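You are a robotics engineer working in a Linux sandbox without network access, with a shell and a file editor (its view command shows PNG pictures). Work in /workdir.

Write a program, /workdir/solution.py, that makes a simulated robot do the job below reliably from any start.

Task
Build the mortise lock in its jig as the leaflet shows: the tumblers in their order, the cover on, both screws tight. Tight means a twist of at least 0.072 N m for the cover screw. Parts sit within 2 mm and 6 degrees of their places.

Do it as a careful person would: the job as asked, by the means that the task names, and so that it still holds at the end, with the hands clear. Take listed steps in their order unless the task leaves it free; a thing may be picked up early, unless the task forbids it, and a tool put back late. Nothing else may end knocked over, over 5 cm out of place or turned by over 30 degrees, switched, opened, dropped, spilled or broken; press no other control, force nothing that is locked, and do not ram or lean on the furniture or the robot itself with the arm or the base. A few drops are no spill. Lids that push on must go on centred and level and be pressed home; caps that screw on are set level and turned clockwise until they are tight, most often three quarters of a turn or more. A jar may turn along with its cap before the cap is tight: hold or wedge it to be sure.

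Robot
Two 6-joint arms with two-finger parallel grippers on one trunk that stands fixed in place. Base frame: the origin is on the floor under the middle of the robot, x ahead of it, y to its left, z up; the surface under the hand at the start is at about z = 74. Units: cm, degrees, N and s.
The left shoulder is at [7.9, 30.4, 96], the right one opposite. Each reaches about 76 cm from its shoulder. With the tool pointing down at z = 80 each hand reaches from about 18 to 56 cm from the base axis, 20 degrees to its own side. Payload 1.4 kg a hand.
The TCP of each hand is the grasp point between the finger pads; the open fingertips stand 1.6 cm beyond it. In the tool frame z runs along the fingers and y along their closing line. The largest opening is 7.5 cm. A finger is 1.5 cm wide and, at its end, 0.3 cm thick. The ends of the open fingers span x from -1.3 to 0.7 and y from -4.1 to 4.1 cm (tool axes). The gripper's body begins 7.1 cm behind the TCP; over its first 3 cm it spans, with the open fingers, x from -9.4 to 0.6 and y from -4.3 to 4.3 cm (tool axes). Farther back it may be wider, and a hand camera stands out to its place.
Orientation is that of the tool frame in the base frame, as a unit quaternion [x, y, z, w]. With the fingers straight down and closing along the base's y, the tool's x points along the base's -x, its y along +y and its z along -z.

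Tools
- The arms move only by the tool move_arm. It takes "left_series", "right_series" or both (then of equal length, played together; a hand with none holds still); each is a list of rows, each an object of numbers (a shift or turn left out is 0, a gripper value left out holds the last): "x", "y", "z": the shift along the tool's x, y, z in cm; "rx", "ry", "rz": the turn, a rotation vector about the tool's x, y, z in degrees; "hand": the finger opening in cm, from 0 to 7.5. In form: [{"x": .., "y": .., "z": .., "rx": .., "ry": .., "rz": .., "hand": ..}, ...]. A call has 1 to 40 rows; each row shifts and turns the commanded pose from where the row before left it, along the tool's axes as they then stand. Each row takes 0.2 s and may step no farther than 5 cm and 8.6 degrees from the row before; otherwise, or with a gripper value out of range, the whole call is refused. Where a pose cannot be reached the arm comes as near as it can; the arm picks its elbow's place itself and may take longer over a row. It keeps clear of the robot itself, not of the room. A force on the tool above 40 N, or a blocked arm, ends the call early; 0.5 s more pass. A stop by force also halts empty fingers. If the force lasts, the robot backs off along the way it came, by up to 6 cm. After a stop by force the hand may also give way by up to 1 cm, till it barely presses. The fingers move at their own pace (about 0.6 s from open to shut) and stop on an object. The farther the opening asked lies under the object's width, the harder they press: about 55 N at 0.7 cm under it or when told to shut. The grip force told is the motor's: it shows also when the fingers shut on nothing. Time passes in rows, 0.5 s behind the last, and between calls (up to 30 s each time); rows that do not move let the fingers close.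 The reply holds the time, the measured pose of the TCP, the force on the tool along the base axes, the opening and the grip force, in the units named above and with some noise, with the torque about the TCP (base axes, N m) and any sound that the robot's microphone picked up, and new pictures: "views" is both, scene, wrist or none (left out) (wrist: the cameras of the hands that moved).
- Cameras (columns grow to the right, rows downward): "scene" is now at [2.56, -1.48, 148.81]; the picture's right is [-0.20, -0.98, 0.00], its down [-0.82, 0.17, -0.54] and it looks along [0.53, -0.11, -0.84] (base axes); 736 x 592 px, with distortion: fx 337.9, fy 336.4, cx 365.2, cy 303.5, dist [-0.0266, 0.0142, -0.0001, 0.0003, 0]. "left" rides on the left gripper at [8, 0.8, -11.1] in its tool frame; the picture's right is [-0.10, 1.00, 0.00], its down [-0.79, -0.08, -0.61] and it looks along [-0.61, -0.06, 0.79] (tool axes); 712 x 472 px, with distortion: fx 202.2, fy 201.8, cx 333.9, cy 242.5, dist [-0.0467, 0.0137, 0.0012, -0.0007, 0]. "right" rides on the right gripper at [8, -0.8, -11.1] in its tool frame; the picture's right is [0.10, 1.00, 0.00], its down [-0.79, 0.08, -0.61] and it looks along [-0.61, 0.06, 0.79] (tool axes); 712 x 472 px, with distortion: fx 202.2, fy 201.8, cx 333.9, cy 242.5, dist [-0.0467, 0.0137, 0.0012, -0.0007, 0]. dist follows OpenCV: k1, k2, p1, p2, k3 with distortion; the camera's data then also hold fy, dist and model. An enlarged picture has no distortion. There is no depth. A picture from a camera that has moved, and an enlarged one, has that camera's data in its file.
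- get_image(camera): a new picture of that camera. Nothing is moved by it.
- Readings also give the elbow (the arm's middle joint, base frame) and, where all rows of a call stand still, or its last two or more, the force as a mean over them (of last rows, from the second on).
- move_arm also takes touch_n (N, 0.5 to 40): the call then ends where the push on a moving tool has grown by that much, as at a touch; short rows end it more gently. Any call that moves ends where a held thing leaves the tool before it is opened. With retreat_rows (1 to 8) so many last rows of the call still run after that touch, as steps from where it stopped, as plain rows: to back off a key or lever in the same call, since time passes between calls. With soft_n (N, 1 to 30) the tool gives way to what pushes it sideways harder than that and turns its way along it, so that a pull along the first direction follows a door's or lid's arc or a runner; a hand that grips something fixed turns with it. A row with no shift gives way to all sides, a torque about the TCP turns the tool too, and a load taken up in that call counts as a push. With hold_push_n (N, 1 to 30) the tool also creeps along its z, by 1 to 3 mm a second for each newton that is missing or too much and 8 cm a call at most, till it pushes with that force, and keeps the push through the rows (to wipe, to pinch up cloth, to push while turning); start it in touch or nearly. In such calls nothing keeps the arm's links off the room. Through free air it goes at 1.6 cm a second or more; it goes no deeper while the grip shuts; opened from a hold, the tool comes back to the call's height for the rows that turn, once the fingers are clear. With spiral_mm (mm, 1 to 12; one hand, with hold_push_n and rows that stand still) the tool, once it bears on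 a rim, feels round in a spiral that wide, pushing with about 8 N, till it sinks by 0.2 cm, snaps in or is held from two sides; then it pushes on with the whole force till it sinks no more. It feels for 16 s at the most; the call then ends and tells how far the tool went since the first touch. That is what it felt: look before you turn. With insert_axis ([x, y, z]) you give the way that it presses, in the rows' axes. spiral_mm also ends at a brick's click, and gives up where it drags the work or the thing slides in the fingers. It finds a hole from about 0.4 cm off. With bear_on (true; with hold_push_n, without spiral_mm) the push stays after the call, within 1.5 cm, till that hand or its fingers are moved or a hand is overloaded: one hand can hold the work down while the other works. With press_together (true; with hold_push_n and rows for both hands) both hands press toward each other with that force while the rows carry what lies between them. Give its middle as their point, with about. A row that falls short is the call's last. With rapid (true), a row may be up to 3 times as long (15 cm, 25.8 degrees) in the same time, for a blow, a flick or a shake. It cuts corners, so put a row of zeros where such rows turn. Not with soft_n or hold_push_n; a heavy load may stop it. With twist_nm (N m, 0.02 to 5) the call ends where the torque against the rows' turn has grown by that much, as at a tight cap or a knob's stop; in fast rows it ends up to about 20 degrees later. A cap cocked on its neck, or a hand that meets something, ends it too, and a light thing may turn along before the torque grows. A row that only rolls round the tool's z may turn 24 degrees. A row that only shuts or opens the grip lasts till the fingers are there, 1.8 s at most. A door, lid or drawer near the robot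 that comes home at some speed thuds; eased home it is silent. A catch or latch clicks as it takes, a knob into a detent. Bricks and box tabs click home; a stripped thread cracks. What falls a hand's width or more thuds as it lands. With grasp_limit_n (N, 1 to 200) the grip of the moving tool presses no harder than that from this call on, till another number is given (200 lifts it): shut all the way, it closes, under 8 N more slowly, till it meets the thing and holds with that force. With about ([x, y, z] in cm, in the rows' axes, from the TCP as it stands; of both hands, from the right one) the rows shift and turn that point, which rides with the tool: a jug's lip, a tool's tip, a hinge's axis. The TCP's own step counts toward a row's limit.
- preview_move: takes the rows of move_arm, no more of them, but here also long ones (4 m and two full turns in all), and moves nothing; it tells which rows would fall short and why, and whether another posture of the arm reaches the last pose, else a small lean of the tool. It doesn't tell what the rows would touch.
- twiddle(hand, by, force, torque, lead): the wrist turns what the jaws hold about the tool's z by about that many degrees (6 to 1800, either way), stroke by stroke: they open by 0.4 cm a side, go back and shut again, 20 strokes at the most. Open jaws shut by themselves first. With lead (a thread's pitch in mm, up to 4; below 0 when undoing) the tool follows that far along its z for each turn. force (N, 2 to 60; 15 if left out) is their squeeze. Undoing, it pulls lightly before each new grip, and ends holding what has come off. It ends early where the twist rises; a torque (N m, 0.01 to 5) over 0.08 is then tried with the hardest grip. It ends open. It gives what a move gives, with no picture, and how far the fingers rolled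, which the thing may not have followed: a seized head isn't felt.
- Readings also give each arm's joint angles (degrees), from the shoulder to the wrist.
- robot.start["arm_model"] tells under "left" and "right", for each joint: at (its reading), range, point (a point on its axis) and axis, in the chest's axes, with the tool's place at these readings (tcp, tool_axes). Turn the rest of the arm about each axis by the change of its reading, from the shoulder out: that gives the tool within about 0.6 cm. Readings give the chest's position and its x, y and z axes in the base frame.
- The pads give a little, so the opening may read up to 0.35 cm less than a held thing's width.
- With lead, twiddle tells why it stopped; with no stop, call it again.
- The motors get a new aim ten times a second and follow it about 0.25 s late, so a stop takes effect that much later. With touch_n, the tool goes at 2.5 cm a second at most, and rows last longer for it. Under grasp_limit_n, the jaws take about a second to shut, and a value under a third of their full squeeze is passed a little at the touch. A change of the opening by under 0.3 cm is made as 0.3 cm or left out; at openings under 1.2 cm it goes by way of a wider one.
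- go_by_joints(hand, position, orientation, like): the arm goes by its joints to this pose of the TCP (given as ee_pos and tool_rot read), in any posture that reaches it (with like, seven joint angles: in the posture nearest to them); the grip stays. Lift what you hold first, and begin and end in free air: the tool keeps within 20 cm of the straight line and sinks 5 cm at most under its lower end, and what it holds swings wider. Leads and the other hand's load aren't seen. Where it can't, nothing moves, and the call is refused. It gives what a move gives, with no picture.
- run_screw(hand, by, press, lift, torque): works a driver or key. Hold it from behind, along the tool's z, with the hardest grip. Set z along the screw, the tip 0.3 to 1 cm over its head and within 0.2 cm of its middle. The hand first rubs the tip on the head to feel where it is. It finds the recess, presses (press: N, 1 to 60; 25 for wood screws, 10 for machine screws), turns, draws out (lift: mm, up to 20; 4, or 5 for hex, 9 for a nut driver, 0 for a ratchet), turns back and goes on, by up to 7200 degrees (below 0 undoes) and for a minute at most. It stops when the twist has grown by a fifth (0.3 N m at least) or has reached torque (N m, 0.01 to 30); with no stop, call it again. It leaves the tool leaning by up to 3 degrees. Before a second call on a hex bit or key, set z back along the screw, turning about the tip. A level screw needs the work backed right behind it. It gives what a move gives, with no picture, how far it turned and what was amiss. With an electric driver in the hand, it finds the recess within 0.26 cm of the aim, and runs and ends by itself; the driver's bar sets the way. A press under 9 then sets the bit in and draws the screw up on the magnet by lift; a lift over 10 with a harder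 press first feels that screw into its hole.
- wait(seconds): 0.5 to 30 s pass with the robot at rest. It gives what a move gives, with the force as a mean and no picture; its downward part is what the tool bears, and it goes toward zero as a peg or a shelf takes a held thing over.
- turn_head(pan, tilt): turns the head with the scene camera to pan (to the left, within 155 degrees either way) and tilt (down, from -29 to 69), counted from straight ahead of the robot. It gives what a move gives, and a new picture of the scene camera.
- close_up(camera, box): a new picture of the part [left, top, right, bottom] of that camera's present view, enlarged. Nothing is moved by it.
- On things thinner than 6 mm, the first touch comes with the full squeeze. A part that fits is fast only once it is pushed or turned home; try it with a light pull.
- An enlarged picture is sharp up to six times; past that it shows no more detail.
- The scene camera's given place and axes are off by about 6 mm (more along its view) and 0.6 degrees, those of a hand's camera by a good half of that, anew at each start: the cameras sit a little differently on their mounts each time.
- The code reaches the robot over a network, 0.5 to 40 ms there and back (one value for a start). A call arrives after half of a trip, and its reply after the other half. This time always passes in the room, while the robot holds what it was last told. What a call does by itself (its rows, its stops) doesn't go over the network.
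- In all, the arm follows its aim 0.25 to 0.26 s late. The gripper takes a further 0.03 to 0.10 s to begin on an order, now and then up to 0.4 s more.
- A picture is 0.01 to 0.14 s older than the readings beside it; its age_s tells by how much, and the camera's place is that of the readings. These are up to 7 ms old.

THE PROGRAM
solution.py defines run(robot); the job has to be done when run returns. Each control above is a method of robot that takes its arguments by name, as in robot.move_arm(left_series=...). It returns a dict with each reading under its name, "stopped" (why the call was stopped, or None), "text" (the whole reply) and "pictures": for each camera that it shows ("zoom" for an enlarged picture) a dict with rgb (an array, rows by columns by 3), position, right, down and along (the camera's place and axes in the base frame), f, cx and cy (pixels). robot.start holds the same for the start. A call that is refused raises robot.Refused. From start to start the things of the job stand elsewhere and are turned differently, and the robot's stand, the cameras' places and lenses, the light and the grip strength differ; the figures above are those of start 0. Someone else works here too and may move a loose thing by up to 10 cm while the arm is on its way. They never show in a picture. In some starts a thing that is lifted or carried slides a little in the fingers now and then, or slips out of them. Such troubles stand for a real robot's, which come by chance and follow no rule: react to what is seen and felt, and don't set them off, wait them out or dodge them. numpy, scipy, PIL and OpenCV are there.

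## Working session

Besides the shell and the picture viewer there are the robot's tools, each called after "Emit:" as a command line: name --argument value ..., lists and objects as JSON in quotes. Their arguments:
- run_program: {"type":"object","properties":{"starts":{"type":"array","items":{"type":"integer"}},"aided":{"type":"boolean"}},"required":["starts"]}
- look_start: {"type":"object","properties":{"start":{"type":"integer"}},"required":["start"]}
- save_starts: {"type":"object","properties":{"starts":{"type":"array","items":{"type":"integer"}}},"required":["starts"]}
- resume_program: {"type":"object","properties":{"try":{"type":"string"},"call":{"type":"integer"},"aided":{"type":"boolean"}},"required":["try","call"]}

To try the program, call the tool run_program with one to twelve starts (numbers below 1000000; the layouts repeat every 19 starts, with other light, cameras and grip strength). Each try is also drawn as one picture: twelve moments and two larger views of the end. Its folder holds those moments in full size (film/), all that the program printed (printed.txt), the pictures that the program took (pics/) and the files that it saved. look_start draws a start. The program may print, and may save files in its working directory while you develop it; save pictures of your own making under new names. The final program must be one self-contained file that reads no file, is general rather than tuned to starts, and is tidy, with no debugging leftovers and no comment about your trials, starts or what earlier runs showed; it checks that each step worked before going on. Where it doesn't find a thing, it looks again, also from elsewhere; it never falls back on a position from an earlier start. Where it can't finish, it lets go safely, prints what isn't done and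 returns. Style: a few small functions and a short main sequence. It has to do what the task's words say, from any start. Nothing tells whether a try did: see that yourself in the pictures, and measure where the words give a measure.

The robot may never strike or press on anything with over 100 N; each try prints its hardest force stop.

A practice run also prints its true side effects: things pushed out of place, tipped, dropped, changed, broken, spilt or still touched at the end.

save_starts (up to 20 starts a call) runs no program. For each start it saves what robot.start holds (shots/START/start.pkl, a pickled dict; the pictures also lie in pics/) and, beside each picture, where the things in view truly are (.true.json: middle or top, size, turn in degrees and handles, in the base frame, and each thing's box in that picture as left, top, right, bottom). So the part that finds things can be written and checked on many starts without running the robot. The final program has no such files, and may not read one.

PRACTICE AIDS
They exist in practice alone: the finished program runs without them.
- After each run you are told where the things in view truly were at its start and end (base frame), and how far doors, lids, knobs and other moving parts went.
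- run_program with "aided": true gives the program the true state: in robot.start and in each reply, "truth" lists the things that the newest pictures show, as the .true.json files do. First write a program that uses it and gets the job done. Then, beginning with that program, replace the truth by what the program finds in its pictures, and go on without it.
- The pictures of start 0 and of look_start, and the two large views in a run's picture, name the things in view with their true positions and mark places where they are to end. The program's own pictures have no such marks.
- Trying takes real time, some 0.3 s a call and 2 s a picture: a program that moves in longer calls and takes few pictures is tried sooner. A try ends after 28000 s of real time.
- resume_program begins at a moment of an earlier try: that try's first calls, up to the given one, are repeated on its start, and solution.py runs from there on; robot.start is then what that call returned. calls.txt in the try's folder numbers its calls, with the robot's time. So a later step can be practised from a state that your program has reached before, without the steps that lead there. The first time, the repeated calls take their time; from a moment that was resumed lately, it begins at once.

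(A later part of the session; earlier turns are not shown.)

Emit:
run_program --starts '[133,134,136,139,140,141,142,144,146,149,150,151]'

```text
start 133: the program ran to its end; ended at 1978 s after 1269 calls; force stops 0; side effects: none; picture: runs/068_start133/film.png
truly, at the start (base frame, cm): latch bolt middle [51.6, 31.4, 74.8], turned -113.0 degrees; bolt spring middle [43.0, 10.1, 75.1], turned -90.0 degrees; spindle follower middle [32.8, 8.9, 75.6], turned 60.0 degrees; return rocker middle [50.9, 7.3, 74.7], turned 31.0 degrees; throw cam middle [38.7, 6.2, 75.2], turned -104.0 degrees; clutch motor middle [33.7, -2.1, 74.7], turned 178.0 degrees; deadbolt middle [51.2, -64.0, 74.8], turned -40.0 degrees; brass tumbler middle [33.0, -39.8, 75.4], turned -92.0 degrees; black tumbler middle [32.8, -45.3, 75.4], turned -92.0 degrees; steel tumbler middle [33.2, -34.3, 75.4], turned -92.0 degrees; bolt switch middle [29.7, -57.1, 74.7], turned -27.0 degrees; mortise cover middle [29.0, -20.2, 76.1], turned 73.0 degrees; cover screw middle [26.8, -37.0, 74.6], turned -178.0 degrees; cover screw middle [45.1, -39.7, 74.8], turned -82.0 degrees; bolt parts board middle [37.2, -41.5, 74.8], turned -92.0 degrees; latch parts board middle [38.5, 12.5, 74.5], turned -90.0 degrees
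truly, at the end (base frame, cm): latch bolt middle [43.1, -9.2, 75.8], turned -90.0 degrees; bolt spring middle [48.6, -9.1, 75.7], turned -90.0 degrees; spindle follower middle [46.5, -12.2, 75.9], turned -91.0 degrees; return rocker middle [48.8, -15.1, 75.8], turned -89.0 degrees; throw cam middle [43.1, -16.5, 75.8], turned -91.0 degrees; clutch motor middle [42.8, -12.8, 75.7], turned -90.0 degrees; deadbolt middle [44.0, -19.6, 75.8], turned -91.0 degrees; brass tumbler middle [45.8, -19.6, 75.5], turned 91.0 degrees; steel tumbler middle [45.8, -19.6, 76.1], turned -89.0 degrees; mortise cover middle [45.6, -15.0, 77.4], turned -90.0 degrees; cover screw middle [49.3, -22.8, 76.4], turned -157.0 degrees; bolt parts board middle [37.2, -41.6, 74.8], turned -92.0 degrees
truly, parts that move: way bar (green end pushed in: it drives in; red: o slides from -5 (shut) to 5 (open) mm: 5 at the start, 5 to 5 on the way, 5 at the end; electric cross screwdriver shaft turns from 0 (shut) to 360 (open) degrees: 0 at the start, 0 to 0 on the way, 0 at the end
Setback: the brass tumbler does not go in
Setback: the fingers did not close on the brass tumbler
Setback: the brass tumbler sits badly in the fingers
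Setback: the brass tumbler sits badly in the fingers
Setback: the brass tumbler sits badly in the fingers
Setback: the brass tumbler sits badly in the fingers
Setback: the steel tumbler does not go in
Setback: the steel tumbler does not go in
Setback: the steel tumbler does not go in
The lock is built.

start 134: the program ran to its end; ended at 1505 s after 832 calls; force stops 0; side effects: none; picture: runs/068_start134/film.png
truly, at the start (base frame, cm): latch bolt middle [48.7, 18.3, 74.8], turned -23.0 degrees; bolt spring middle [38.0, 20.1, 75.1], turned -90.0 degrees; spindle follower middle [19.9, 17.3, 75.1], turned 12.0 degrees; return rocker middle [27.7, 37.3, 74.7], turned 41.0 degrees; throw cam middle [40.2, 26.3, 75.2], turned -89.0 degrees; clutch motor middle [34.2, 16.3, 75.2], turned -132.0 degrees; deadbolt middle [38.5, -27.8, 75.2], turned 180.0 degrees; brass tumbler middle [28.7, -31.5, 75.4], turned -90.0 degrees; black tumbler middle [28.7, -37.0, 75.4], turned -90.0 degrees; steel tumbler middle [28.7, -26.0, 75.5], turned -90.0 degrees; bolt switch middle [19.3, -36.7, 74.7], turned -123.0 degrees; mortise cover middle [25.6, -16.8, 76.2], turned 112.0 degrees; cover screw middle [29.0, -41.4, 74.9], turned -76.0 degrees; cover screw middle [44.9, -23.7, 74.3], turned -163.0 degrees; electric cross screwdriver middle [54.7, -28.1, 89.9], turned -56.0 degrees; way bar (green end pushed in: it drives in; red: o middle [54.3, -28.3, 84.8], slid to 0.5 (shut -0.5, open 0.5)
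truly, at the end (base frame, cm): latch bolt middle [38.0, 0.9, 75.8], turned -90.0 degrees; bolt spring middle [43.5, 0.7, 75.6], turned -90.0 degrees; spindle follower middle [41.5, -2.1, 75.9], turned -90.0 degrees; return rocker middle [43.9, -5.1, 75.8], turned -91.0 degrees; throw cam middle [38.1, -6.5, 75.8], turned -90.0 degrees; clutch motor middle [37.8, -2.8, 75.7], turned -90.0 degrees; deadbolt middle [38.9, -9.6, 75.8], turned -90.0 degrees; brass tumbler middle [40.8, -9.6, 75.5], turned -90.0 degrees; black tumbler middle [40.8, -9.5, 75.8], turned -91.0 degrees; steel tumbler middle [40.8, -9.6, 76.1], turned -90.0 degrees; bolt switch middle [39.3, -12.4, 75.7], turned -90.0 degrees; mortise cover middle [40.5, -5.0, 77.4], turned -90.0 degrees; cover screw middle [36.7, 2.9, 76.4], turned 20.0 degrees; cover screw middle [44.3, -12.8, 76.4], turned 96.0 degrees; bolt parts board middle [33.3, -33.3, 74.8], turned -89.0 degrees
truly, parts that move: way bar (green end pushed in: it drives in; red: o slides from -5 (shut) to 5 (open) mm: 5 at the start, 5 to 5 on the way, 5 at the end; electric cross screwdriver shaft turns from 0 (shut) to 360 (open) degrees: 0 at the start, 0 to 0 on the way, 0 at the end
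Setback: the left arm was stopped: stopped in row 6 (left hand): the held thing left the tool; the commanded pose is now the measured one
The latch has slipped out.
Setback: the rocker does not go in
The lock is built.

start 136: the program ran to its end; ended at 1311 s after 768 calls; force stops 0; side effects: none; picture: runs/068_start136/film.png
truly, at the start (base frame, cm): latch bolt middle [35.6, 38.1, 74.8], turned -95.0 degrees; bolt spring middle [45.3, 19.8, 75.1], turned -89.0 degrees; spindle follower middle [42.4, 28.4, 75.6], turned -12.0 degrees; return rocker middle [42.6, 9.4, 74.6], turned -7.0 degrees; throw cam middle [37.5, 6.0, 74.7], turned 109.0 degrees; clutch motor middle [47.9, 38.1, 74.7], turned 1.0 degrees; deadbolt middle [47.4, -24.5, 75.2], turned 46.0 degrees; brass tumbler middle [35.7, -31.5, 75.4], turned -90.0 degrees; black tumbler middle [35.7, -37.0, 75.4], turned -90.0 degrees; steel tumbler middle [35.7, -26.0, 75.4], turned -90.0 degrees; bolt switch middle [43.9, -51.3, 74.7], turned -45.0 degrees; mortise cover middle [33.2, -12.6, 76.1], turned 65.0 degrees; cover screw middle [29.7, -28.4, 74.6], turned 134.0 degrees; cover screw middle [36.6, -50.7, 74.3], turned -23.0 degrees; cover plate rest middle [36.4, -5.6, 74.7], turned -105.0 degrees; latch parts board middle [40.8, 22.1, 74.5], turned -89.0 degrees
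truly, at the end (base frame, cm): latch bolt middle [48.1, 0.7, 75.8], turned -89.0 degrees; bolt spring middle [53.5, 0.8, 75.6], turned -89.0 degrees; spindle follower middle [51.5, -2.2, 75.9], turned -91.0 degrees; return rocker middle [53.8, -5.1, 75.8], turned -90.0 degrees; throw cam middle [48.1, -6.5, 75.8], turned -91.0 degrees; clutch motor middle [47.7, -2.8, 75.7], turned -89.0 degrees; deadbolt middle [49.0, -9.6, 75.8], turned -90.0 degrees; brass tumbler middle [50.8, -9.6, 75.5], turned -91.0 degrees; black tumbler middle [50.8, -9.6, 75.8], turned -90.0 degrees; steel tumbler middle [50.8, -9.7, 76.1], turned -90.0 degrees; bolt switch middle [49.2, -12.5, 75.7], turned -91.0 degrees; mortise cover middle [50.5, -5.1, 77.4], turned -90.0 degrees; cover screw middle [46.7, 2.9, 76.4], turned 121.0 degrees; cover screw middle [54.3, -12.8, 76.4], turned 65.0 degrees
truly, parts that move: way bar (green end pushed in: it drives in; red: o slides from -5 (shut) to 5 (open) mm: 5 at the start, 5 to 5 on the way, 5 at the end; electric cross screwdriver shaft turns from 0 (shut) to 360 (open) degrees: 0 at the start, 0 to 0 on the way, 0 at the end
Setback: the spring sits badly in the fingers
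The lock is built.

start 139: the program ran to its end; ended at 1691 s after 785 calls; force stops 0; side effects: none; picture: runs/068_start139/film.png
truly, at the start (base frame, cm): latch bolt middle [31.8, 52.4, 74.8], turned -171.0 degrees; bolt spring middle [43.0, 30.1, 75.1], turned -90.0 degrees; spindle follower middle [41.8, 25.5, 75.6], turned -52.0 degrees; return rocker middle [52.5, 32.4, 74.7], turned 14.0 degrees; throw cam middle [26.4, 19.1, 74.7], turned -50.0 degrees; clutch motor middle [45.5, 35.7, 75.2], turned 31.0 degrees; deadbolt middle [48.4, -21.0, 75.2], turned 1.0 degrees; brass tumbler middle [35.4, -27.6, 75.4], turned -82.0 degrees; black tumbler middle [36.1, -33.0, 75.4], turned -82.0 degrees; steel tumbler middle [34.6, -22.1, 75.4], turned -82.0 degrees; bolt switch middle [33.2, -41.5, 75.0], turned 37.0 degrees; mortise cover middle [29.1, 2.0, 76.2], turned -87.0 degrees; cover screw middle [48.9, -39.2, 74.6], turned -132.0 degrees; cover screw middle [43.0, -25.8, 74.8], turned 23.0 degrees; cover plate rest middle [29.1, 2.0, 74.7], turned -87.0 degrees; mortise case middle [45.3, 5.0, 76.0], turned -90.0 degrees
truly, at the end (base frame, cm): latch bolt middle [43.1, 10.8, 75.8], turned -90.0 degrees; bolt spring middle [48.5, 10.8, 75.6], turned -89.0 degrees; spindle follower middle [46.5, 7.9, 75.9], turned -91.0 degrees; return rocker middle [48.8, 4.9, 75.8], turned -87.0 degrees; throw cam middle [43.0, 3.5, 75.8], turned -90.0 degrees; clutch motor middle [42.7, 7.2, 75.7], turned -90.0 degrees; deadbolt middle [43.9, 0.5, 75.8], turned -90.0 degrees; brass tumbler middle [45.8, 0.5, 75.5], turned -92.0 degrees; black tumbler middle [45.8, 0.5, 75.8], turned -92.0 degrees; steel tumbler middle [45.8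, 0.4, 76.1], turned -89.0 degrees; bolt switch middle [44.2, -2.4, 75.7], turned -90.0 degrees; mortise cover middle [45.4, 5.0, 77.4], turned -90.0 degrees; cover screw middle [41.6, 12.9, 76.8], turned -172.0 degrees; cover screw middle [49.3, -2.8, 76.8], turned -164.0 degrees
truly, parts that move: way bar (green end pushed in: it drives in; red: o slides from -5 (shut) to 5 (open) mm: 5 at the start, 5 to 5 on the way, 5 at the end; electric cross screwdriver shaft turns from 0 (shut) to 360 (open) degrees: 0 at the start, 0 to 0 on the way, 0 at the end
Setback: the fingers did not close on the switch
Setback: the spring cannot be made out
Setback: the spring is not where it was
Setback: the spring is not where it was
Setback: the bit is not to be seen
Setback: the bit is not to be seen
Setback: the bit is not to be seen
Setback: the bit is not to be seen
Setback: the bit is not to be seen
Setback: the bit is not to be seen
Setback: the bit is not to be seen
Setback: the bit is not to be seen
Setback: the bit is not to be seen
Setback: the bit is not to be seen
Setback: the bit is not to be seen
Setback: the bit is not to be seen
Giving up: the bit is not to be seen
Not done: tighten the left screw, tighten the right screw

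start 140: the program ran to its end; ended at 1275 s after 716 calls; force stops 0; side effects: none; picture: runs/068_start140/film.png
truly, at the start (base frame, cm): latch bolt middle [61.3, 26.9, 74.8], turned 165.0 degrees; bolt spring middle [48.0, 20.1, 75.1], turned -90.0 degrees; spindle follower middle [31.9, 24.2, 75.1], turned 69.0 degrees; return rocker middle [39.2, 42.2, 74.7], turned -121.0 degrees; throw cam middle [54.4, 38.9, 74.7], turned -45.0 degrees; clutch motor middle [30.0, 9.3, 74.7], turned 163.0 degrees; deadbolt middle [52.7, -26.9, 75.2], turned -170.0 degrees; brass tumbler middle [38.7, -31.5, 75.4], turned -90.0 degrees; black tumbler middle [38.7, -37.0, 75.4], turned -90.0 degrees; steel tumbler middle [38.7, -26.0, 75.4], turned -90.0 degrees; bolt switch middle [38.7, -48.6, 74.7], turned 166.0 degrees; mortise cover middle [36.9, -6.0, 76.2], turned 88.0 degrees; bolt parts board middle [43.0, -33.0, 74.8], turned -90.0 degrees; latch parts board middle [43.5, 22.5, 74.5], turned -90.0 degrees; electric cross screwdriver middle [62.7, -30.4, 89.9], turned -71.0 degrees; cross screwdriver middle [65.5, -38.2, 84.1], turned -71.0 degrees
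truly, at the end (base frame, cm): latch bolt middle [48.1, 0.8, 75.8], turned -90.0 degrees; bolt spring middle [53.7, 0.8, 75.6], turned -89.0 degrees; spindle follower middle [51.5, -2.2, 75.9], turned -91.0 degrees; return rocker middle [53.9, -5.1, 75.8], turned -90.0 degrees; throw cam middle [48.1, -6.5, 75.8], turned -90.0 degrees; clutch motor middle [47.8, -2.8, 75.7], turned -89.0 degrees; deadbolt middle [49.0, -9.6, 75.8], turned -90.0 degrees; steel tumbler middle [50.8, -9.6, 76.1], turned -89.0 degrees; mortise cover middle [50.5, -5.1, 77.4], turned -90.0 degrees
truly, parts that move: way bar (green end pushed in: it drives in; red: o slides from -5 (shut) to 5 (open) mm: 5 at the start, 5 to 5 on the way, 5 at the end; electric cross screwdriver shaft turns from 0 (shut) to 360 (open) degrees: 0 at the start, -4669.9 to 0 on the way, -4669.9 at the end
Setback: the cover does not go in
The lock is built.

start 141: the program ran to its end; ended at 1400 s after 763 calls; force stops 0; side effects: none; picture: runs/068_start141/film.png
truly, at the start (base frame, cm): latch bolt middle [45.6, 18.3, 75.2], turned 78.0 degrees; bolt spring middle [43.0, 10.1, 75.1], turned -90.0 degrees; spindle follower middle [29.3, 28.1, 75.1], turned 61.0 degrees; return rocker middle [30.2, -1.0, 74.7], turned -160.0 degrees; throw cam middle [50.3, 8.1, 74.7], turned -117.0 degrees; clutch motor middle [33.2, 6.7, 75.2], turned -12.0 degrees; deadbolt middle [44.4, -46.0, 75.2], turned 96.0 degrees; brass tumbler middle [34.0, -42.8, 75.4], turned -89.0 degrees; black tumbler middle [34.1, -48.3, 75.4], turned -89.0 degrees; steel tumbler middle [33.9, -37.3, 75.4], turned -89.0 degrees; bolt switch middle [48.5, -59.0, 74.7], turned -52.0 degrees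; mortise cover middle [26.1, -23.2, 75.7], turned -91.0 degrees; cover screw middle [24.5, -41.7, 74.3], turned -163.0 degrees; cover screw middle [44.9, -66.3, 74.3], turned 73.0 degrees; latch parts board middle [38.5, 12.5, 74.5], turned -90.0 degrees; cover plate rest middle [30.2, -12.7, 74.7], turned -94.0 degrees
truly, at the end (base frame, cm): latch bolt middle [43.0, -9.2, 75.8], turned -89.0 degrees; bolt spring middle [48.5, -9.1, 75.6], turned -90.0 degrees; spindle follower middle [46.5, -12.2, 75.9], turned -91.0 degrees; return rocker middle [48.8, -15.1, 75.8], turned -89.0 degrees; throw cam middle [43.0, -16.6, 75.8], turned -90.0 degrees; clutch motor middle [42.7, -12.9, 75.7], turned -90.0 degrees; deadbolt middle [43.9, -19.7, 75.8], turned -90.0 degrees; steel tumbler middle [45.8, -19.7, 76.1], turned -90.0 degrees; mortise cover middle [45.5, -15.1, 77.4], turned -90.0 degrees; bolt parts board middle [38.4, -44.2, 74.8], turned -89.0 degrees
truly, parts that move: way bar (green end pushed in: it drives in; red: o slides from -5 (shut) to 5 (open) mm: 5 at the start, 5 to 5 on the way, 5 at the end; electric cross screwdriver shaft turns from 0 (shut) to 360 (open) degrees: 0 at the start, 0 to 0 on the way, 0 at the end
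Setback: the fingers did not close on the cam
Setback: the cover is not where it was
Setback: the cover is not where it was
Setback: the cover is not where it was
Setback: the cover is not where it was
Setback: the right screw does not go in
Setback: the right arm finds no free way
The lock is built.

start 142: the program ran to its end; ended at 1179 s after 627 calls; force stops 0; side effects: none; picture: runs/068_start142/film.png
truly, at the start (base frame, cm): latch bolt middle [59.2, 31.9, 75.1], turned -99.0 degrees; bolt spring middle [55.2, 18.2, 75.1], turned -106.0 degrees; spindle follower middle [43.7, 16.7, 75.6], turned 128.0 degrees; return rocker middle [35.2, 32.0, 74.7], turned -117.0 degrees; throw cam middle [35.2, 26.8, 74.7], turned -109.0 degrees; clutch motor middle [42.6, 44.3, 74.7], turned 160.0 degrees; deadbolt middle [53.0, -52.0, 74.8], turned 95.0 degrees; black tumbler middle [38.7, -37.0, 75.4], turned -90.0 degrees; steel tumbler middle [38.7, -26.0, 75.5], turned -90.0 degrees; bolt switch middle [52.7, -35.9, 75.2], turned 6.0 degrees; mortise cover middle [36.6, -27.1, 76.3], turned -98.0 degrees; cover screw middle [28.5, -38.5, 74.3], turned -171.0 degrees; cover screw middle [44.4, -57.9, 74.3], turned -119.0 degrees; cover plate rest middle [36.5, -5.0, 74.7], turned -90.0 degrees; bolt parts board middle [43.0, -33.0, 74.8], turned -90.0 degrees; mortise case middle [50.3, -5.0, 76.0], turned -90.0 degrees
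truly, at the end (base frame, cm): latch bolt middle [48.1, 0.7, 75.8], turned -90.0 degrees; spindle follower middle [51.5, -2.2, 75.9], turned -91.0 degrees; return rocker middle [53.8, -5.1, 75.8], turned -90.0 degrees; throw cam middle [48.1, -6.5, 75.8], turned -88.0 degrees; clutch motor middle [47.7, -2.9, 75.7], turned -90.0 degrees; deadbolt middle [49.0, -9.6, 75.8], turned -90.0 degrees; black tumbler middle [50.8, -9.7, 75.8], turned -89.0 degrees; bolt switch middle [49.2, -12.5, 75.7], turned -90.0 degrees; mortise cover middle [50.5, -5.1, 77.4], turned -90.0 degrees; cover screw middle [54.3, -12.8, 76.4], turned 83.0 degrees; cover screw middle [46.7, 2.9, 76.4], turned 24.0 degrees
truly, parts that move: way bar (green end pushed in: it drives in; red: o slides from -5 (shut) to 5 (open) mm: 5 at the start, 5 to 5 on the way, 5 at the end; electric cross screwdriver shaft turns from 0 (shut) to 360 (open) degrees: -0.1 at the start, -4682.5 to -0.1 on the way, -4682.5 at the end
The lock is built.

start 144: the program ran to its end; ended at 1519 s after 837 calls; force stops 0; side effects: none; picture: runs/068_start144/film.png
truly, at the start (base frame, cm): latch bolt middle [42.5, 51.5, 74.8], turned 70.0 degrees; bolt spring middle [47.0, 27.7, 75.1], turned -88.0 degrees; spindle follower middle [56.8, 33.5, 75.1], turned -38.0 degrees; return rocker middle [53.0, 25.2, 75.2], turned 142.0 degrees; throw cam middle [29.6, 32.8, 74.7], turned 82.0 degrees; clutch motor middle [44.3, 44.3, 74.7], turned 75.0 degrees; deadbolt middle [46.7, -15.4, 75.2], turned -75.0 degrees; brass tumbler middle [38.1, -23.7, 75.4], turned -85.0 degrees; black tumbler middle [38.6, -29.2, 75.4], turned -85.0 degrees; steel tumbler middle [37.6, -18.2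, 75.4], turned -85.0 degrees; bolt switch middle [37.3, -40.4, 74.7], turned 146.0 degrees; mortise cover middle [34.7, 7.1, 76.2], turned 74.0 degrees; cover screw middle [28.1, -10.0, 74.3], turned 141.0 degrees; cover plate rest middle [36.9, 3.9, 74.7], turned -105.0 degrees; bolt parts board middle [42.5, -24.8, 74.8], turned -85.0 degrees; mortise case middle [50.3, 5.0, 76.0], turned -90.0 degrees
truly, at the end (base frame, cm): latch bolt middle [48.0, 10.8, 75.8], turned -90.0 degrees; bolt spring middle [53.5, 10.8, 75.7], turned -92.0 degrees; spindle follower middle [51.5, 7.8, 75.9], turned -91.0 degrees; throw cam middle [48.0, 3.5, 75.8], turned -88.0 degrees; clutch motor middle [47.7, 7.2, 75.7], turned -90.0 degrees; deadbolt middle [49.0, 0.4, 75.8], turned -90.0 degrees; brass tumbler middle [50.8, 0.3, 75.5], turned -88.0 degrees; black tumbler middle [50.8, 0.3, 75.8], turned -89.0 degrees; steel tumbler middle [50.8, 0.4, 76.1], turned -89.0 degrees; bolt switch middle [49.2, -2.4, 75.7], turned -90.0 degrees; mortise cover middle [50.5, 5.0, 77.4], turned -90.0 degrees; cover screw middle [46.7, 12.9, 76.4], turned 29.0 degrees
truly, parts that move: way bar (green end pushed in: it drives in; red: o slides from -5 (shut) to 5 (open) mm: 5 at the start, 5 to 5 on the way, 5 at the end; electric cross screwdriver shaft turns from 0 (shut) to 360 (open) degrees: 0 at the start, -4688.9 to 0 on the way, -4688.8 at the end
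Setback: the right arm was stopped: stopped in row 5 (right hand): the held thing left the tool; the commanded pose is now the measured one
The black tumbler has slipped out.
Setback: the right screw cannot be reached
Setback: the right screw cannot be reached
Setback: the right screw cannot be reached
Setback: the fingers did not close on the right screw
Setback: the right screw cannot be made out
The lock is built.

start 146: the program ran to its end; ended at 1430 s after 759 calls; force stops 0; side effects: none; picture: runs/068_start146/film.png
truly, at the start (base frame, cm): latch bolt middle [58.6, 17.1, 75.1], turned -104.0 degrees; bolt spring middle [50.3, 18.6, 75.1], turned -84.0 degrees; spindle follower middle [37.0, 19.5, 75.6], turned 150.0 degrees; return rocker middle [46.5, 30.4, 75.2], turned -129.0 degrees; throw cam middle [63.4, 29.0, 74.7], turned 19.0 degrees; clutch motor middle [46.4, 23.9, 75.2], turned -177.0 degrees; deadbolt middle [53.7, -34.9, 75.2], turned -117.0 degrees; brass tumbler middle [43.4, -37.1, 75.4], turned -95.0 degrees; black tumbler middle [42.9, -42.6, 75.4], turned -95.0 degrees; steel tumbler middle [43.9, -31.6, 75.4], turned -95.0 degrees; bolt switch middle [41.2, -58.0, 74.7], turned -94.0 degrees; mortise cover middle [39.8, -7.0, 76.2], turned -85.0 degrees; cover screw middle [41.8, -19.3, 74.3], turned -12.0 degrees; cover screw middle [48.6, -43.9, 74.9], turned 4.0 degrees; cover plate rest middle [39.7, -7.0, 74.7], turned -85.0 degrees; mortise case middle [55.3, -10.0, 76.0], turned -90.0 degrees
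truly, at the end (base frame, cm): latch bolt middle [53.1, -4.2, 75.8], turned -90.0 degrees; bolt spring middle [58.6, -4.3, 75.6], turned -90.0 degrees; spindle follower middle [56.6, -7.2, 75.9], turned -91.0 degrees; return rocker middle [58.9, -10.1, 75.8], turned -90.0 degrees; clutch motor middle [52.9, -7.8, 75.7], turned -90.0 degrees; deadbolt middle [53.9, -14.7, 75.8], turned -90.0 degrees; steel tumbler middle [55.8, -14.6, 76.1], turned -89.0 degrees; mortise cover middle [55.5, -10.0, 77.4], turned -91.0 degrees; cover screw middle [59.3, -17.8, 76.4], turned 54.0 degrees
truly, parts that move: way bar (green end pushed in: it drives in; red: o slides from -5 (shut) to 5 (open) mm: 5 at the start, 5 to 5 on the way, 5 at the end; electric cross screwdriver shaft turns from 0 (shut) to 360 (open) degrees: 0 at the start, 0 to 0 on the way, 0 at the end
Setback: the right arm was stopped: stopped in row 7 (right hand): the held thing left the tool; the commanded pose is now the measured one
The deadbolt has slipped out.
Setback: the right arm was stopped: stopped in row 5 (right hand): the held thing left the tool; the commanded pose is now the measured one
The deadbolt has slipped out.
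The lock is built.

start 149: the program ran to its end; ended at 932 s after 435 calls; force stops 0; side effects: none; picture: runs/068_start149/film.png
truly, at the start (base frame, cm): latch bolt middle [35.8, 38.6, 74.8], turned -97.0 degrees; bolt spring middle [55.5, 19.2, 75.1], turned -91.0 degrees; spindle follower middle [38.8, 10.5, 75.1], turned -91.0 degrees; return rocker middle [46.7, 20.2, 75.2], turned 131.0 degrees; throw cam middle [36.0, 18.8, 74.7], turned 169.0 degrees; clutch motor middle [51.5, 21.7, 75.2], turned 95.0 degrees; deadbolt middle [47.8, -25.9, 75.2], turned 110.0 degrees; brass tumbler middle [37.1, -34.1, 75.4], turned -94.0 degrees; black tumbler middle [36.7, -39.5, 75.4], turned -94.0 degrees; steel tumbler middle [37.5, -28.6, 75.4], turned -94.0 degrees; bolt switch middle [38.0, -17.0, 74.7], turned 49.0 degrees; mortise cover middle [36.5, -5.0, 76.2], turned -90.0 degrees; cover screw middle [29.5, -41.6, 74.3], turned 107.0 degrees; cover screw middle [28.2, -36.2, 74.3], turned -96.0 degrees; cover plate rest middle [36.5, -5.0, 74.7], turned -90.0 degrees; bolt parts board middle [41.3, -35.9, 74.8], turned -94.0 degrees
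truly, at the end (base frame, cm): latch bolt middle [48.0, 0.8, 75.8], turned -90.0 degrees; bolt spring middle [53.5, 0.8, 75.6], turned -92.0 degrees; spindle follower middle [54.4, -55.5, 74.9], turned 78.0 degrees; return rocker middle [46.7, 20.3, 75.2], turned 132.0 degrees; throw cam middle [36.0, 18.8, 74.7], turned 169.0 degrees; clutch motor middle [47.7, -2.8, 75.7], turned -90.0 degrees; deadbolt middle [47.8, -25.9, 75.2], turned 110.0 degrees; brass tumbler middle [37.1, -34.1, 75.4], turned -94.0 degrees; black tumbler middle [36.7, -39.5, 75.4], turned -94.0 degrees; steel tumbler middle [37.5, -28.6, 75.4], turned -94.0 degrees; bolt switch middle [49.2, -12.4, 75.7], turned -90.0 degrees; mortise cover middle [36.5, -5.0, 76.2], turned -90.0 degrees; cover screw middle [29.5, -41.6, 74.3], turned 107.0 degrees
truly, parts that move: way bar (green end pushed in: it drives in; red: o slides from -5 (shut) to 5 (open) mm: 5 at the start, 5 to 5 on the way, 5 at the end
Setback: the right arm was stopped: stopped in row 11 (right hand): the arm was blocked; the commanded pose is now the measured one
Setback: the left arm was stopped: stopped in row 4 (left hand): the held thing left the tool; the commanded pose is now the measured one
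The follower has slipped out.
Setback: the follower cannot be reached
Setback: the follower cannot be reached
Setback: the follower cannot be reached
Setback: the follower cannot be reached
Setback: the follower cannot be reached
Setback: the follower cannot be reached
Setback: the follower cannot be reached
Setback: the right arm was stopped: stopped in row 6 (right hand): the held thing left the tool; the commanded pose is now the measured one
The follower has slipped out.
Setback: the fingers did not close on the follower
Setback: the follower cannot be reached
Setback: the fingers did not close on the follower
Giving up: the fingers did not close on the follower
Not done: fit the follower, fit the cam, fit the rocker, fit the deadbolt, fit the brass tumbler, fit the black tumbler, fit the steel tumbler, fit the cover, fit the left screw, fit the right screw, tighten the left screw, tighten the right screw

start 150: the program ran to its end; ended at 945 s after 401 calls; force stops 0; side effects: none; picture: runs/068_start150/film.png
truly, at the start (base frame, cm): latch bolt middle [49.4, 40.0, 75.2], turned -54.0 degrees; bolt spring middle [48.0, 30.1, 75.1], turned -90.0 degrees; spindle follower middle [60.1, 24.3, 75.1], turned -55.0 degrees; return rocker middle [30.7, 30.5, 74.7], turned 155.0 degrees; throw cam middle [45.9, 51.6, 74.7], turned -129.0 degrees; clutch motor middle [53.8, 33.6, 75.1], turned 117.0 degrees; deadbolt middle [29.6, -22.2, 74.8], turned -178.0 degrees; brass tumbler middle [38.7, -21.5, 75.4], turned -90.0 degrees; black tumbler middle [38.7, -27.0, 75.4], turned -90.0 degrees; steel tumbler middle [38.7, -16.0, 75.4], turned -90.0 degrees; bolt switch middle [58.2, -29.0, 74.7], turned -109.0 degrees; mortise cover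 middle [32.8, 9.0, 75.9], turned 106.0 degrees; cover screw middle [50.6, -16.4, 74.9], turned -135.0 degrees; cover screw middle [35.3, -44.4, 74.3], turned -133.0 degrees; cover plate rest middle [36.8, 1.3, 74.7], turned -76.0 degrees; mortise case middle [50.3, 5.0, 76.0], turned -90.0 degrees
truly, at the end (base frame, cm): latch bolt middle [48.0, 10.8, 75.8], turned -90.0 degrees; bolt spring middle [49.0, 12.1, 76.1], turned 5.0 degrees; spindle follower middle [60.1, 24.3, 75.1], turned -55.0 degrees; return rocker middle [30.7, 30.5, 74.7], turned 155.0 degrees; throw cam middle [45.9, 51.6, 74.7], turned -129.0 degrees; clutch motor middle [47.7, 7.3, 75.7], turned -89.0 degrees; deadbolt middle [29.6, -22.2, 74.8], turned -178.0 degrees; brass tumbler middle [38.7, -21.5, 75.4], turned -90.0 degrees; black tumbler middle [38.7, -27.0, 75.4], turned -90.0 degrees; steel tumbler middle [38.7, -16.0, 75.4], turned -90.0 degrees; bolt switch middle [33.6, 47.9, 74.7], turned -145.0 degrees; mortise cover middle [32.8, 9.0, 75.9], turned 106.0 degrees; cover screw middle [50.6, -16.4, 74.9], turned -135.0 degrees; cover screw middle [35.3, -44.4, 74.3], turned -133.0 degrees
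truly, parts that move: way bar (green end pushed in: it drives in; red: o slides from -5 (shut) to 5 (open) mm: 5 at the start, 5 to 5 on the way, 5 at the end
Setback: the left arm cannot reach there
Setback: the left arm cannot reach there
Setback: the left arm was stopped: stopped in row 9 (left hand): the held thing left the tool; the commanded pose is now the measured one
The spring has slipped out.
Setback: the fingers did not close on the spring
Setback: the spring is not where it was
Setback: the spring is not where it was
Setback: the fingers did not close on the spring
Setback: the fingers did not close on the spring
Setback: the fingers did not close on the spring
Setback: the spring is not where it was
Setback: the spring cannot be reached
Setback: the spring cannot be reached
Giving up: the spring cannot be reached
Not done: fit the spring, fit the follower, fit the cam, fit the rocker, fit the deadbolt, fit the brass tumbler, fit the black tumbler, fit the steel tumbler, fit the cover, fit the left screw, fit the right screw, tighten the left screw, tighten the right screw

start 151: the program ran to its end; ended at 1353 s after 744 calls; force stops 0; side effects: none; picture: runs/068_start151/film.png
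truly, at the start (base frame, cm): latch bolt middle [48.0, 38.3, 75.1], turned -37.0 degrees; bolt spring middle [49.7, 23.0, 75.1], turned -95.0 degrees; spindle follower middle [61.5, 18.9, 75.1], turned 166.0 degrees; return rocker middle [39.7, 32.0, 75.2], turned -58.0 degrees; throw cam middle [61.1, 11.4, 74.7], turned 71.0 degrees; clutch motor middle [56.5, 32.1, 75.0], turned -11.0 degrees; deadbolt middle [59.2, -32.5, 75.2], turned -27.0 degrees; brass tumbler middle [46.7, -33.4, 75.4], turned -103.0 degrees; black tumbler middle [45.5, -38.8, 75.4], turned -103.0 degrees; steel tumbler middle [47.9, -28.1, 75.4], turned -103.0 degrees; bolt switch middle [42.8, -19.8, 74.7], turned 147.0 degrees; mortise cover middle [40.5, -7.8, 76.2], turned 96.0 degrees; cover screw middle [33.0, -23.5, 74.3], turned -138.0 degrees; cover screw middle [35.0, -39.6, 74.3], turned -154.0 degrees; cover plate rest middle [40.1, -6.0, 74.7], turned -87.0 degrees; mortise case middle [55.3, -5.0, 76.0], turned -90.0 degrees
truly, at the end (base frame, cm): latch bolt middle [53.0, 0.8, 75.8], turned -89.0 degrees; clutch motor middle [52.8, -2.9, 75.7], turned -90.0 degrees; deadbolt middle [54.0, -9.6, 75.8], turned -90.0 degrees; brass tumbler middle [55.8, -9.6, 75.5], turned -90.0 degrees; black tumbler middle [55.8, -9.7, 75.8], turned -88.0 degrees; steel tumbler middle [55.8, -9.7, 76.1], turned -89.0 degrees; bolt switch middle [54.3, -12.5, 75.7], turned -91.0 degrees; mortise cover middle [55.5, -5.0, 77.4], turned -90.0 degrees; cover screw middle [59.3, -12.8, 76.4], turned 165.0 degrees
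truly, parts that move: way bar (green end pushed in: it drives in; red: o slides from -5 (shut) to 5 (open) mm: 5 at the start, 5 to 5 on the way, 5 at the end; electric cross screwdriver shaft turns from 0 (shut) to 360 (open) degrees: 0 at the start, -4684.3 to 0.3 on the way, -4683.9 at the end
Setback: the right screw does not go in
The lock is built.
```

```bash
cd /workdir/dev; F="^left_\|^right_\|^right j\|^chest\|^head\| lock [01]\|guesses\|post_obs\|settle\|grip 0"; ./lg 068_start150 "$F" | sed -n '/===== uncover/,$p' | cut -c1-210 | head -150
```

```text
49 ===== uncover
49 ===== switch
49 choose_move switch right w 1.0 pick h-19 t30 place h-0 t30 e81
51 refine 0051r q .85 [.37 -.12 -.29 -1. -.91 -.43]
51 seated False [ 8.51 -26.99 -1.29 -.65 .59 -19.39]
51 noted False [ 8.67 -26.94 -1.29 -.69 .57 -19.39]
51 spot switch True [57.71 -28.11 74.47] yaw -20 down [.01 .01 -1. ]
51 choose_move switch right w 1.0 pick h-20 t30 place h-0 t30 e81
55 at grasp [.04 -.04 -.03]
58 refine 0058r q .77 [-.09 .01 .13 .32 1.32 1.03]
62 refine 0061r,0062l q .84 [.27 .01 -.14 .13 -1.77 .17]
68 refine 0067r,0068l q .82 [-.01 -.01 . -.19 .26 -.32]
71 refine 0070r,0071l q .80 [. -. .01 .1 -.53 -.18]
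71 seated False [.07 -.07 .49 -.06 -.66 -.17]
74 refine 0073r,0074l q .82 [.01 -.02 .01 -.89 .27 -1.07]
74 seated True [-.04 -.02 .12 -.79 .27 -.8 ]
74 seated True c [-.04 -.02 .12 -.79 .27 -.8 ]
76 grip 1.51 1.5 .0
79 refine 0078r,0079l q .87 [-.05 .01 .12 -.22 .11 -.18]
79 seated True [-.05 .01 .12 -.22 .11 -.18]
79 noted True [-.05 .01 .12 -.22 .11 -.18]
79 ===== motor
79 choose_move motor left w 1.8 pick h26 t18 place h-40 t18 e117
81 refine 0081l q .72 [.14 .08 -.37 -.64 5.56 1. ]
81 refine 0081l q .67 [-.16 .01 -.27 .58 4.19 1.85]
81 refine 0081l q .84 [.11 .03 -.05 -2.9 17.49 2.36]
81 seated False [ 6.28 26.99 -.57 -25.5 6.31 -150.27]
81 noted False [ 5.88 27.02 -.56 -25.83 6. -150.22]
81 spot motor True [54.05 35.47 75.21] yaw -152 down [-.29 .15 -.94]
81 choose_move motor left w 1.8 pick h26 t19 place h-40 t36 e117
85 at grasp [-.08 -.01 .02]
88 refine 0088l q .78 [.04 -.04 .01 -.08 -.15 .31]
93 grip 2.68 2.69 .0
94 choose_move motor left w 1.8 pick h140 t11 place h-0 t12 e76
96 refine 0096l q .89 [.01 -. .02 .28 -.26 -.18]
96 seated False [-14.78 45.39 -.83 1.64 -1.24 140.82]
96 noted False [-15.08 45.31 -.84 1.92 -1.09 140.82]
96 spot motor True [32.99 53.87 74.94] yaw 140 down [-.03 .01 -1. ]
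96 choose_move motor left w 1.8 pick h140 t14 place h-0 t12 e76
98 at grasp [-.03 -.13 .04]
101 refine 0101l q .80 [.11 -.02 .04 -.54 -.39 .33]
106 refine 0105l,0106r q .80 [.07 -.03 -.09 .03 -.21 -.92]
110 refine 0109l,0110r q .79 [-.01 . .01 -.19 .04 .44]
115 refine 0114l,0115r q .80 [.01 .01 .01 -.07 -.76 .88]
115 seated True [-.05 .03 .1 .13 -.45 .87]
115 seated True c [-.05 .03 .1 .13 -.45 .87]
117 grip 2.31 2.31 .0
120 refine 0119l,0120r q .83 [-.04 .02 .08 .2 -.52 .56]
120 seated True [-.04 .02 .08 .2 -.52 .56]
120 noted True [-.03 .03 .08 .2 -.52 .56]
120 ===== latch
120 choose_move latch left w .69 pick h36 t13 place h-0 t12 e80
122 refine 0122l q .91 [-.04 -.03 .06 -.01 .36 -.02]
122 seated False [1.31 29.65 -.68 .39 .48 36.3 ]
122 noted False [1.26 29.21 -.71 .46 .52 36.29]
122 spot latch True [49.46 41.73 75.11] yaw 36 down [. -.01 -1. ]
122 choose_move latch left w .69 pick h36 t12 place h-0 t12 e80
125 at grasp [.01 -.01 -.05]
128 refine 0128l q .89 [.07 -.11 .07 -1.09 -.71 -.5 ]
131 refine 0130l,0131r q .84 [-.03 .01 .06 .6 -.56 .23]
136 refine 0135l,0136r q .80 [.01 -. -.03 .04 -.03 -.08]
143 refine 0142l,0143r q .83 [.01 . -.03 -.44 -.51 . ]
143 seated True [-.17 -.04 .08 -.31 -.07 -.11]
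143 seated False c [-.17 -.04 .08 -.31 -.07 -.11]
146 refine 0145l,0146r q .81 [-. .01 .01 -.96 .18 -.26]
146 seated True [-.02 -.04 .1 -.97 .11 -.11]
146 seated True c [-.02 -.04 .1 -.97 .11 -.11]
148 grip 1.19 1.23 .1
151 refine 0150l,0151r q .86 [-. -.02 .06 .07 .13 .59]
151 seated True [-. -.02 .06 .07 .13 .59]
151 noted True [-. -.03 .06 .07 .13 .59]
151 ===== spring
151 choose_move spring left w 1.2 pick h1 t24 place h-0 t24 e81
153 refine 0153l q .60 [-.03 -.02 -. .02 .15 1.41]
153 seated False [-5.81 19.61 -.54 -.46 2.07 -5.38]
153 noted False [ 5.96 -19.56 -.54 .49 -2.06 -5.38]
153 spot spring True [47.85 31.65 75.14] yaw 174 down [-.03 -.01 -1. ]
153 choose_move spring left w 1.2 pick h-6 t22 place h-0 t24 e81
157 at grasp [-.07 -.05 -.09]
160 refine 0160l q .83 [.17 -.14 -.15 .34 4.66 -2.39]
164 refine 0163l,0164r q .70 [.1 -.01 -.12 .31 2.32 -.2 ]
169 refine 0168l,0169r q .72 [.08 -. -.03 .14 -.92 -.06]
173 refine 0172l,0173r q .68 [.04 .01 .54 .06 -6.78 .93]
173 seated False [.23 -.11 1.54 -.03 -7.27 .7 ]
176 refine 0175l,0176r q .70 [.01 .02 .4 .07 -7.02 -.02]
176 seated False [.24 -.14 1.49 -.14 -7.86 .13]
179 refine 0178l,0179r q .69 [-.01 -.01 .05 -.11 -7.53 1.06]
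179 seated False [.25 -.13 1.45 -.59 -8.26 1.17]
182 refine 0181l,0182r q .69 [.02 -.01 .03 -.03 -4.19 .4 ]
182 seated False [.1 -.04 1.43 -.3 -4.81 .54]
185 refine 0184l,0185r q .67 [.08 -. .02 .01 -4.49 .53]
185 seated False [.1 -.02 1.43 -.16 -4.8 .64]
185 reach:717 < move:722 < try_entry:1643 < lower_in:1651 < put_in:1693 < deliver:1919 < shift_part:1936 < fit_part:1951 < persist:1974 Setback('the left arm cannot reach there')
186 travel:1143 < put_in:1689 < deliver:1919 < shift_part:1929 < fit_part:1951 < persist:1974 Setback('the left arm cannot reach there')
188 STOPPED move_arm stopped in row 9 (left hand): the held thing left the tool; the commanded pose is now the measured one
188 BLOCKED clock: 342.0
left joints allow a turn about the tool's z of: [130.0, -110.0]
188 follow:693 < glide:712 < travel:1152 < put_down:1667 < set_aside:1682 < deliver:1917 < shift_part:1929 < fit_part:1951 < persist:1974 Blocked('the left arm was stopped: stopped in row 9 (left hand): the hel
208 refine 0207l,0208r q .60 [-2.55 7.57 1. -6.61 .57 6.67]
208 refine 0207l,0208r q .77 [-.01 .03 -.55 .02 -.82 .76]
208 refine 0207l,0208r q .74 [-.48 1.17 -1.5 .63 .09 2.76]
208 refine 0207l,0208r q .44 [.27 -.82 -.25 1.29 1.64 4.07]
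208 refine 0207l,0208r q .43 [-.77 .04 1.01 6.57 16.57 1.34]
208 refine 0207l,0208r q .39 [.38 -.79 .78 -7.34 -1.44 -.37]
208 refine 0207l,0208r q .43 [.32 -.61 .2 3.53 3.77 4.24]
208 seated False [-6.23 2.97 -.01 -6.05 .59 9.79]
208 noted False [-6.25 2.86 . -6.04 .56 9.8 ]
208 spot spring True [47.43 15.01 75.67] yaw 9 down [.02 .1 -.99]
208 choose_move spring None
213 refine 0212l,0213r q .68 [-2.34 .61 .04 -1. 4.36 -90.34]
213 refine 0212l,0213r q .81 [. -.01 .08 2.19 -.88 -.79]
213 refine 0212l,0213r q .68 [.01 . -.03 -.15 -.97 . ]
213 refine 0212l,0213r q .61 [-.4 .25 -.66 -.34 3.23 -8.93]
213 refine 0212l,0213r q .58 [-.11 -.2 -.71 16.19 4.9 1.76]
213 refine 0212l,0213r q .58 [-.07 -.31 .22 4.27 -.08 -1.89]
213 refine 0212l,0213r q .57 [.05 .05 .01 2.31 -2.82 .23]
213 refine 0212l,0213r q .55 [.03 .04 -.02 3.3 .1 -4.51]
213 seated False [-8.55 3.57 .5 3.35 .38 89.98]
213 noted False [8.6 -3.54 .51 -3.52 -.49 89.97]
213 spot spring True [45.11 15.62 76.18] yaw -90 down [.03 .04 -1. ]
213 choose_move spring left w 1.2 pick h-90 t40 place h-0 t42 e106
218 refine 0217l,0218r q .71 [-.13 .08 -.98 2.69 -5.84 88.35]
218 refine 0217l,0218r q .00 [. . . . . -.]
218 refine 0217l,0218r q .78 [-.02 -.02 -.14 -6.43 .06 1.13]
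218 refine 0217l,0218r q .62 [-.06 -.13 .29 13.62 2.65 5.7 ]
218 refine 0217l,0218r q .38 [.01 .28 -.02 6.59 2.38 -.35]
218 refine 0217l,0218r q .43 [-.02 -.36 -.21 6.76 -1.9 1.64]
218 refine 0217l,0218r q .49 [.03 .41 .44 -1.02 .35 2.62]
218 refine 0217l,0218r q .51 [.03 .42 .44 -1.87 .5 2.75]
218 spot spring False
220 refine 0219l,0220r q .66 [.71 -.31 -.57 -.6 -.88 -3.23]
220 refine 0219l,0220r q .91 [-.03 -.03 -.93 .12 .52 -.3 ]
220 refine 0219l,0220r q .83 [.13 -.57 -.18 -.57 -5.27 -2.3 ]
220 refine 0219l,0220r q .73 [.05 -.03 .11 4.58 -1.71 -.13]
220 refine 0219l,0220r q .84 [.31 .6 -.26 -2.62 -1.04 -4.11]
220 refine 0219l,0220r q .77 [.24 .18 -.16 -1.39 -1.23 -2.23]
220 seated False [-8.51 3.54 .61 5.6 -4.56 89.89]
220 noted False [8.54 -3.55 .63 -5.8 4.44 89.88]
220 spot spring True [45.15 15.58 76.28] yaw -90 down [.11 .01 -.99]
225 at grasp [.01 -. .17]
227 grip 1.6 1.57 .0
228 grasp:1522 < shift_part:1935 < fit_part:1951 < persist:1974 Setback('the fingers did not close on the spring')
228 choose_move spring left w 1.2 pick h-90 t29 place h-0 t36 e99
231 refine 0230l,0231r q .65 [-.18 .25 -.95 .72 -7.22 88.22]
231 refine 0230l,0231r q .00 [. . . . . -.]
231 refine 0230l,0231r q .78 [-.03 -.07 -.24 -11.36 -.29 1.54]
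231 refine 0230l,0231r q .65 [-.15 -.05 -.45 -2.82 -4.84 -.5 ]
231 refine 0230l,0231r q .63 [-.01 -.11 -.12 .9 -.6 -.78]
231 refine 0230l,0231r q .62 [-. -.09 -.1 .55 -.54 -.45]
231 refine 0230l,0231r q .58 [ .03 -.06 .44 -15.1 2.74 -1.62]
```

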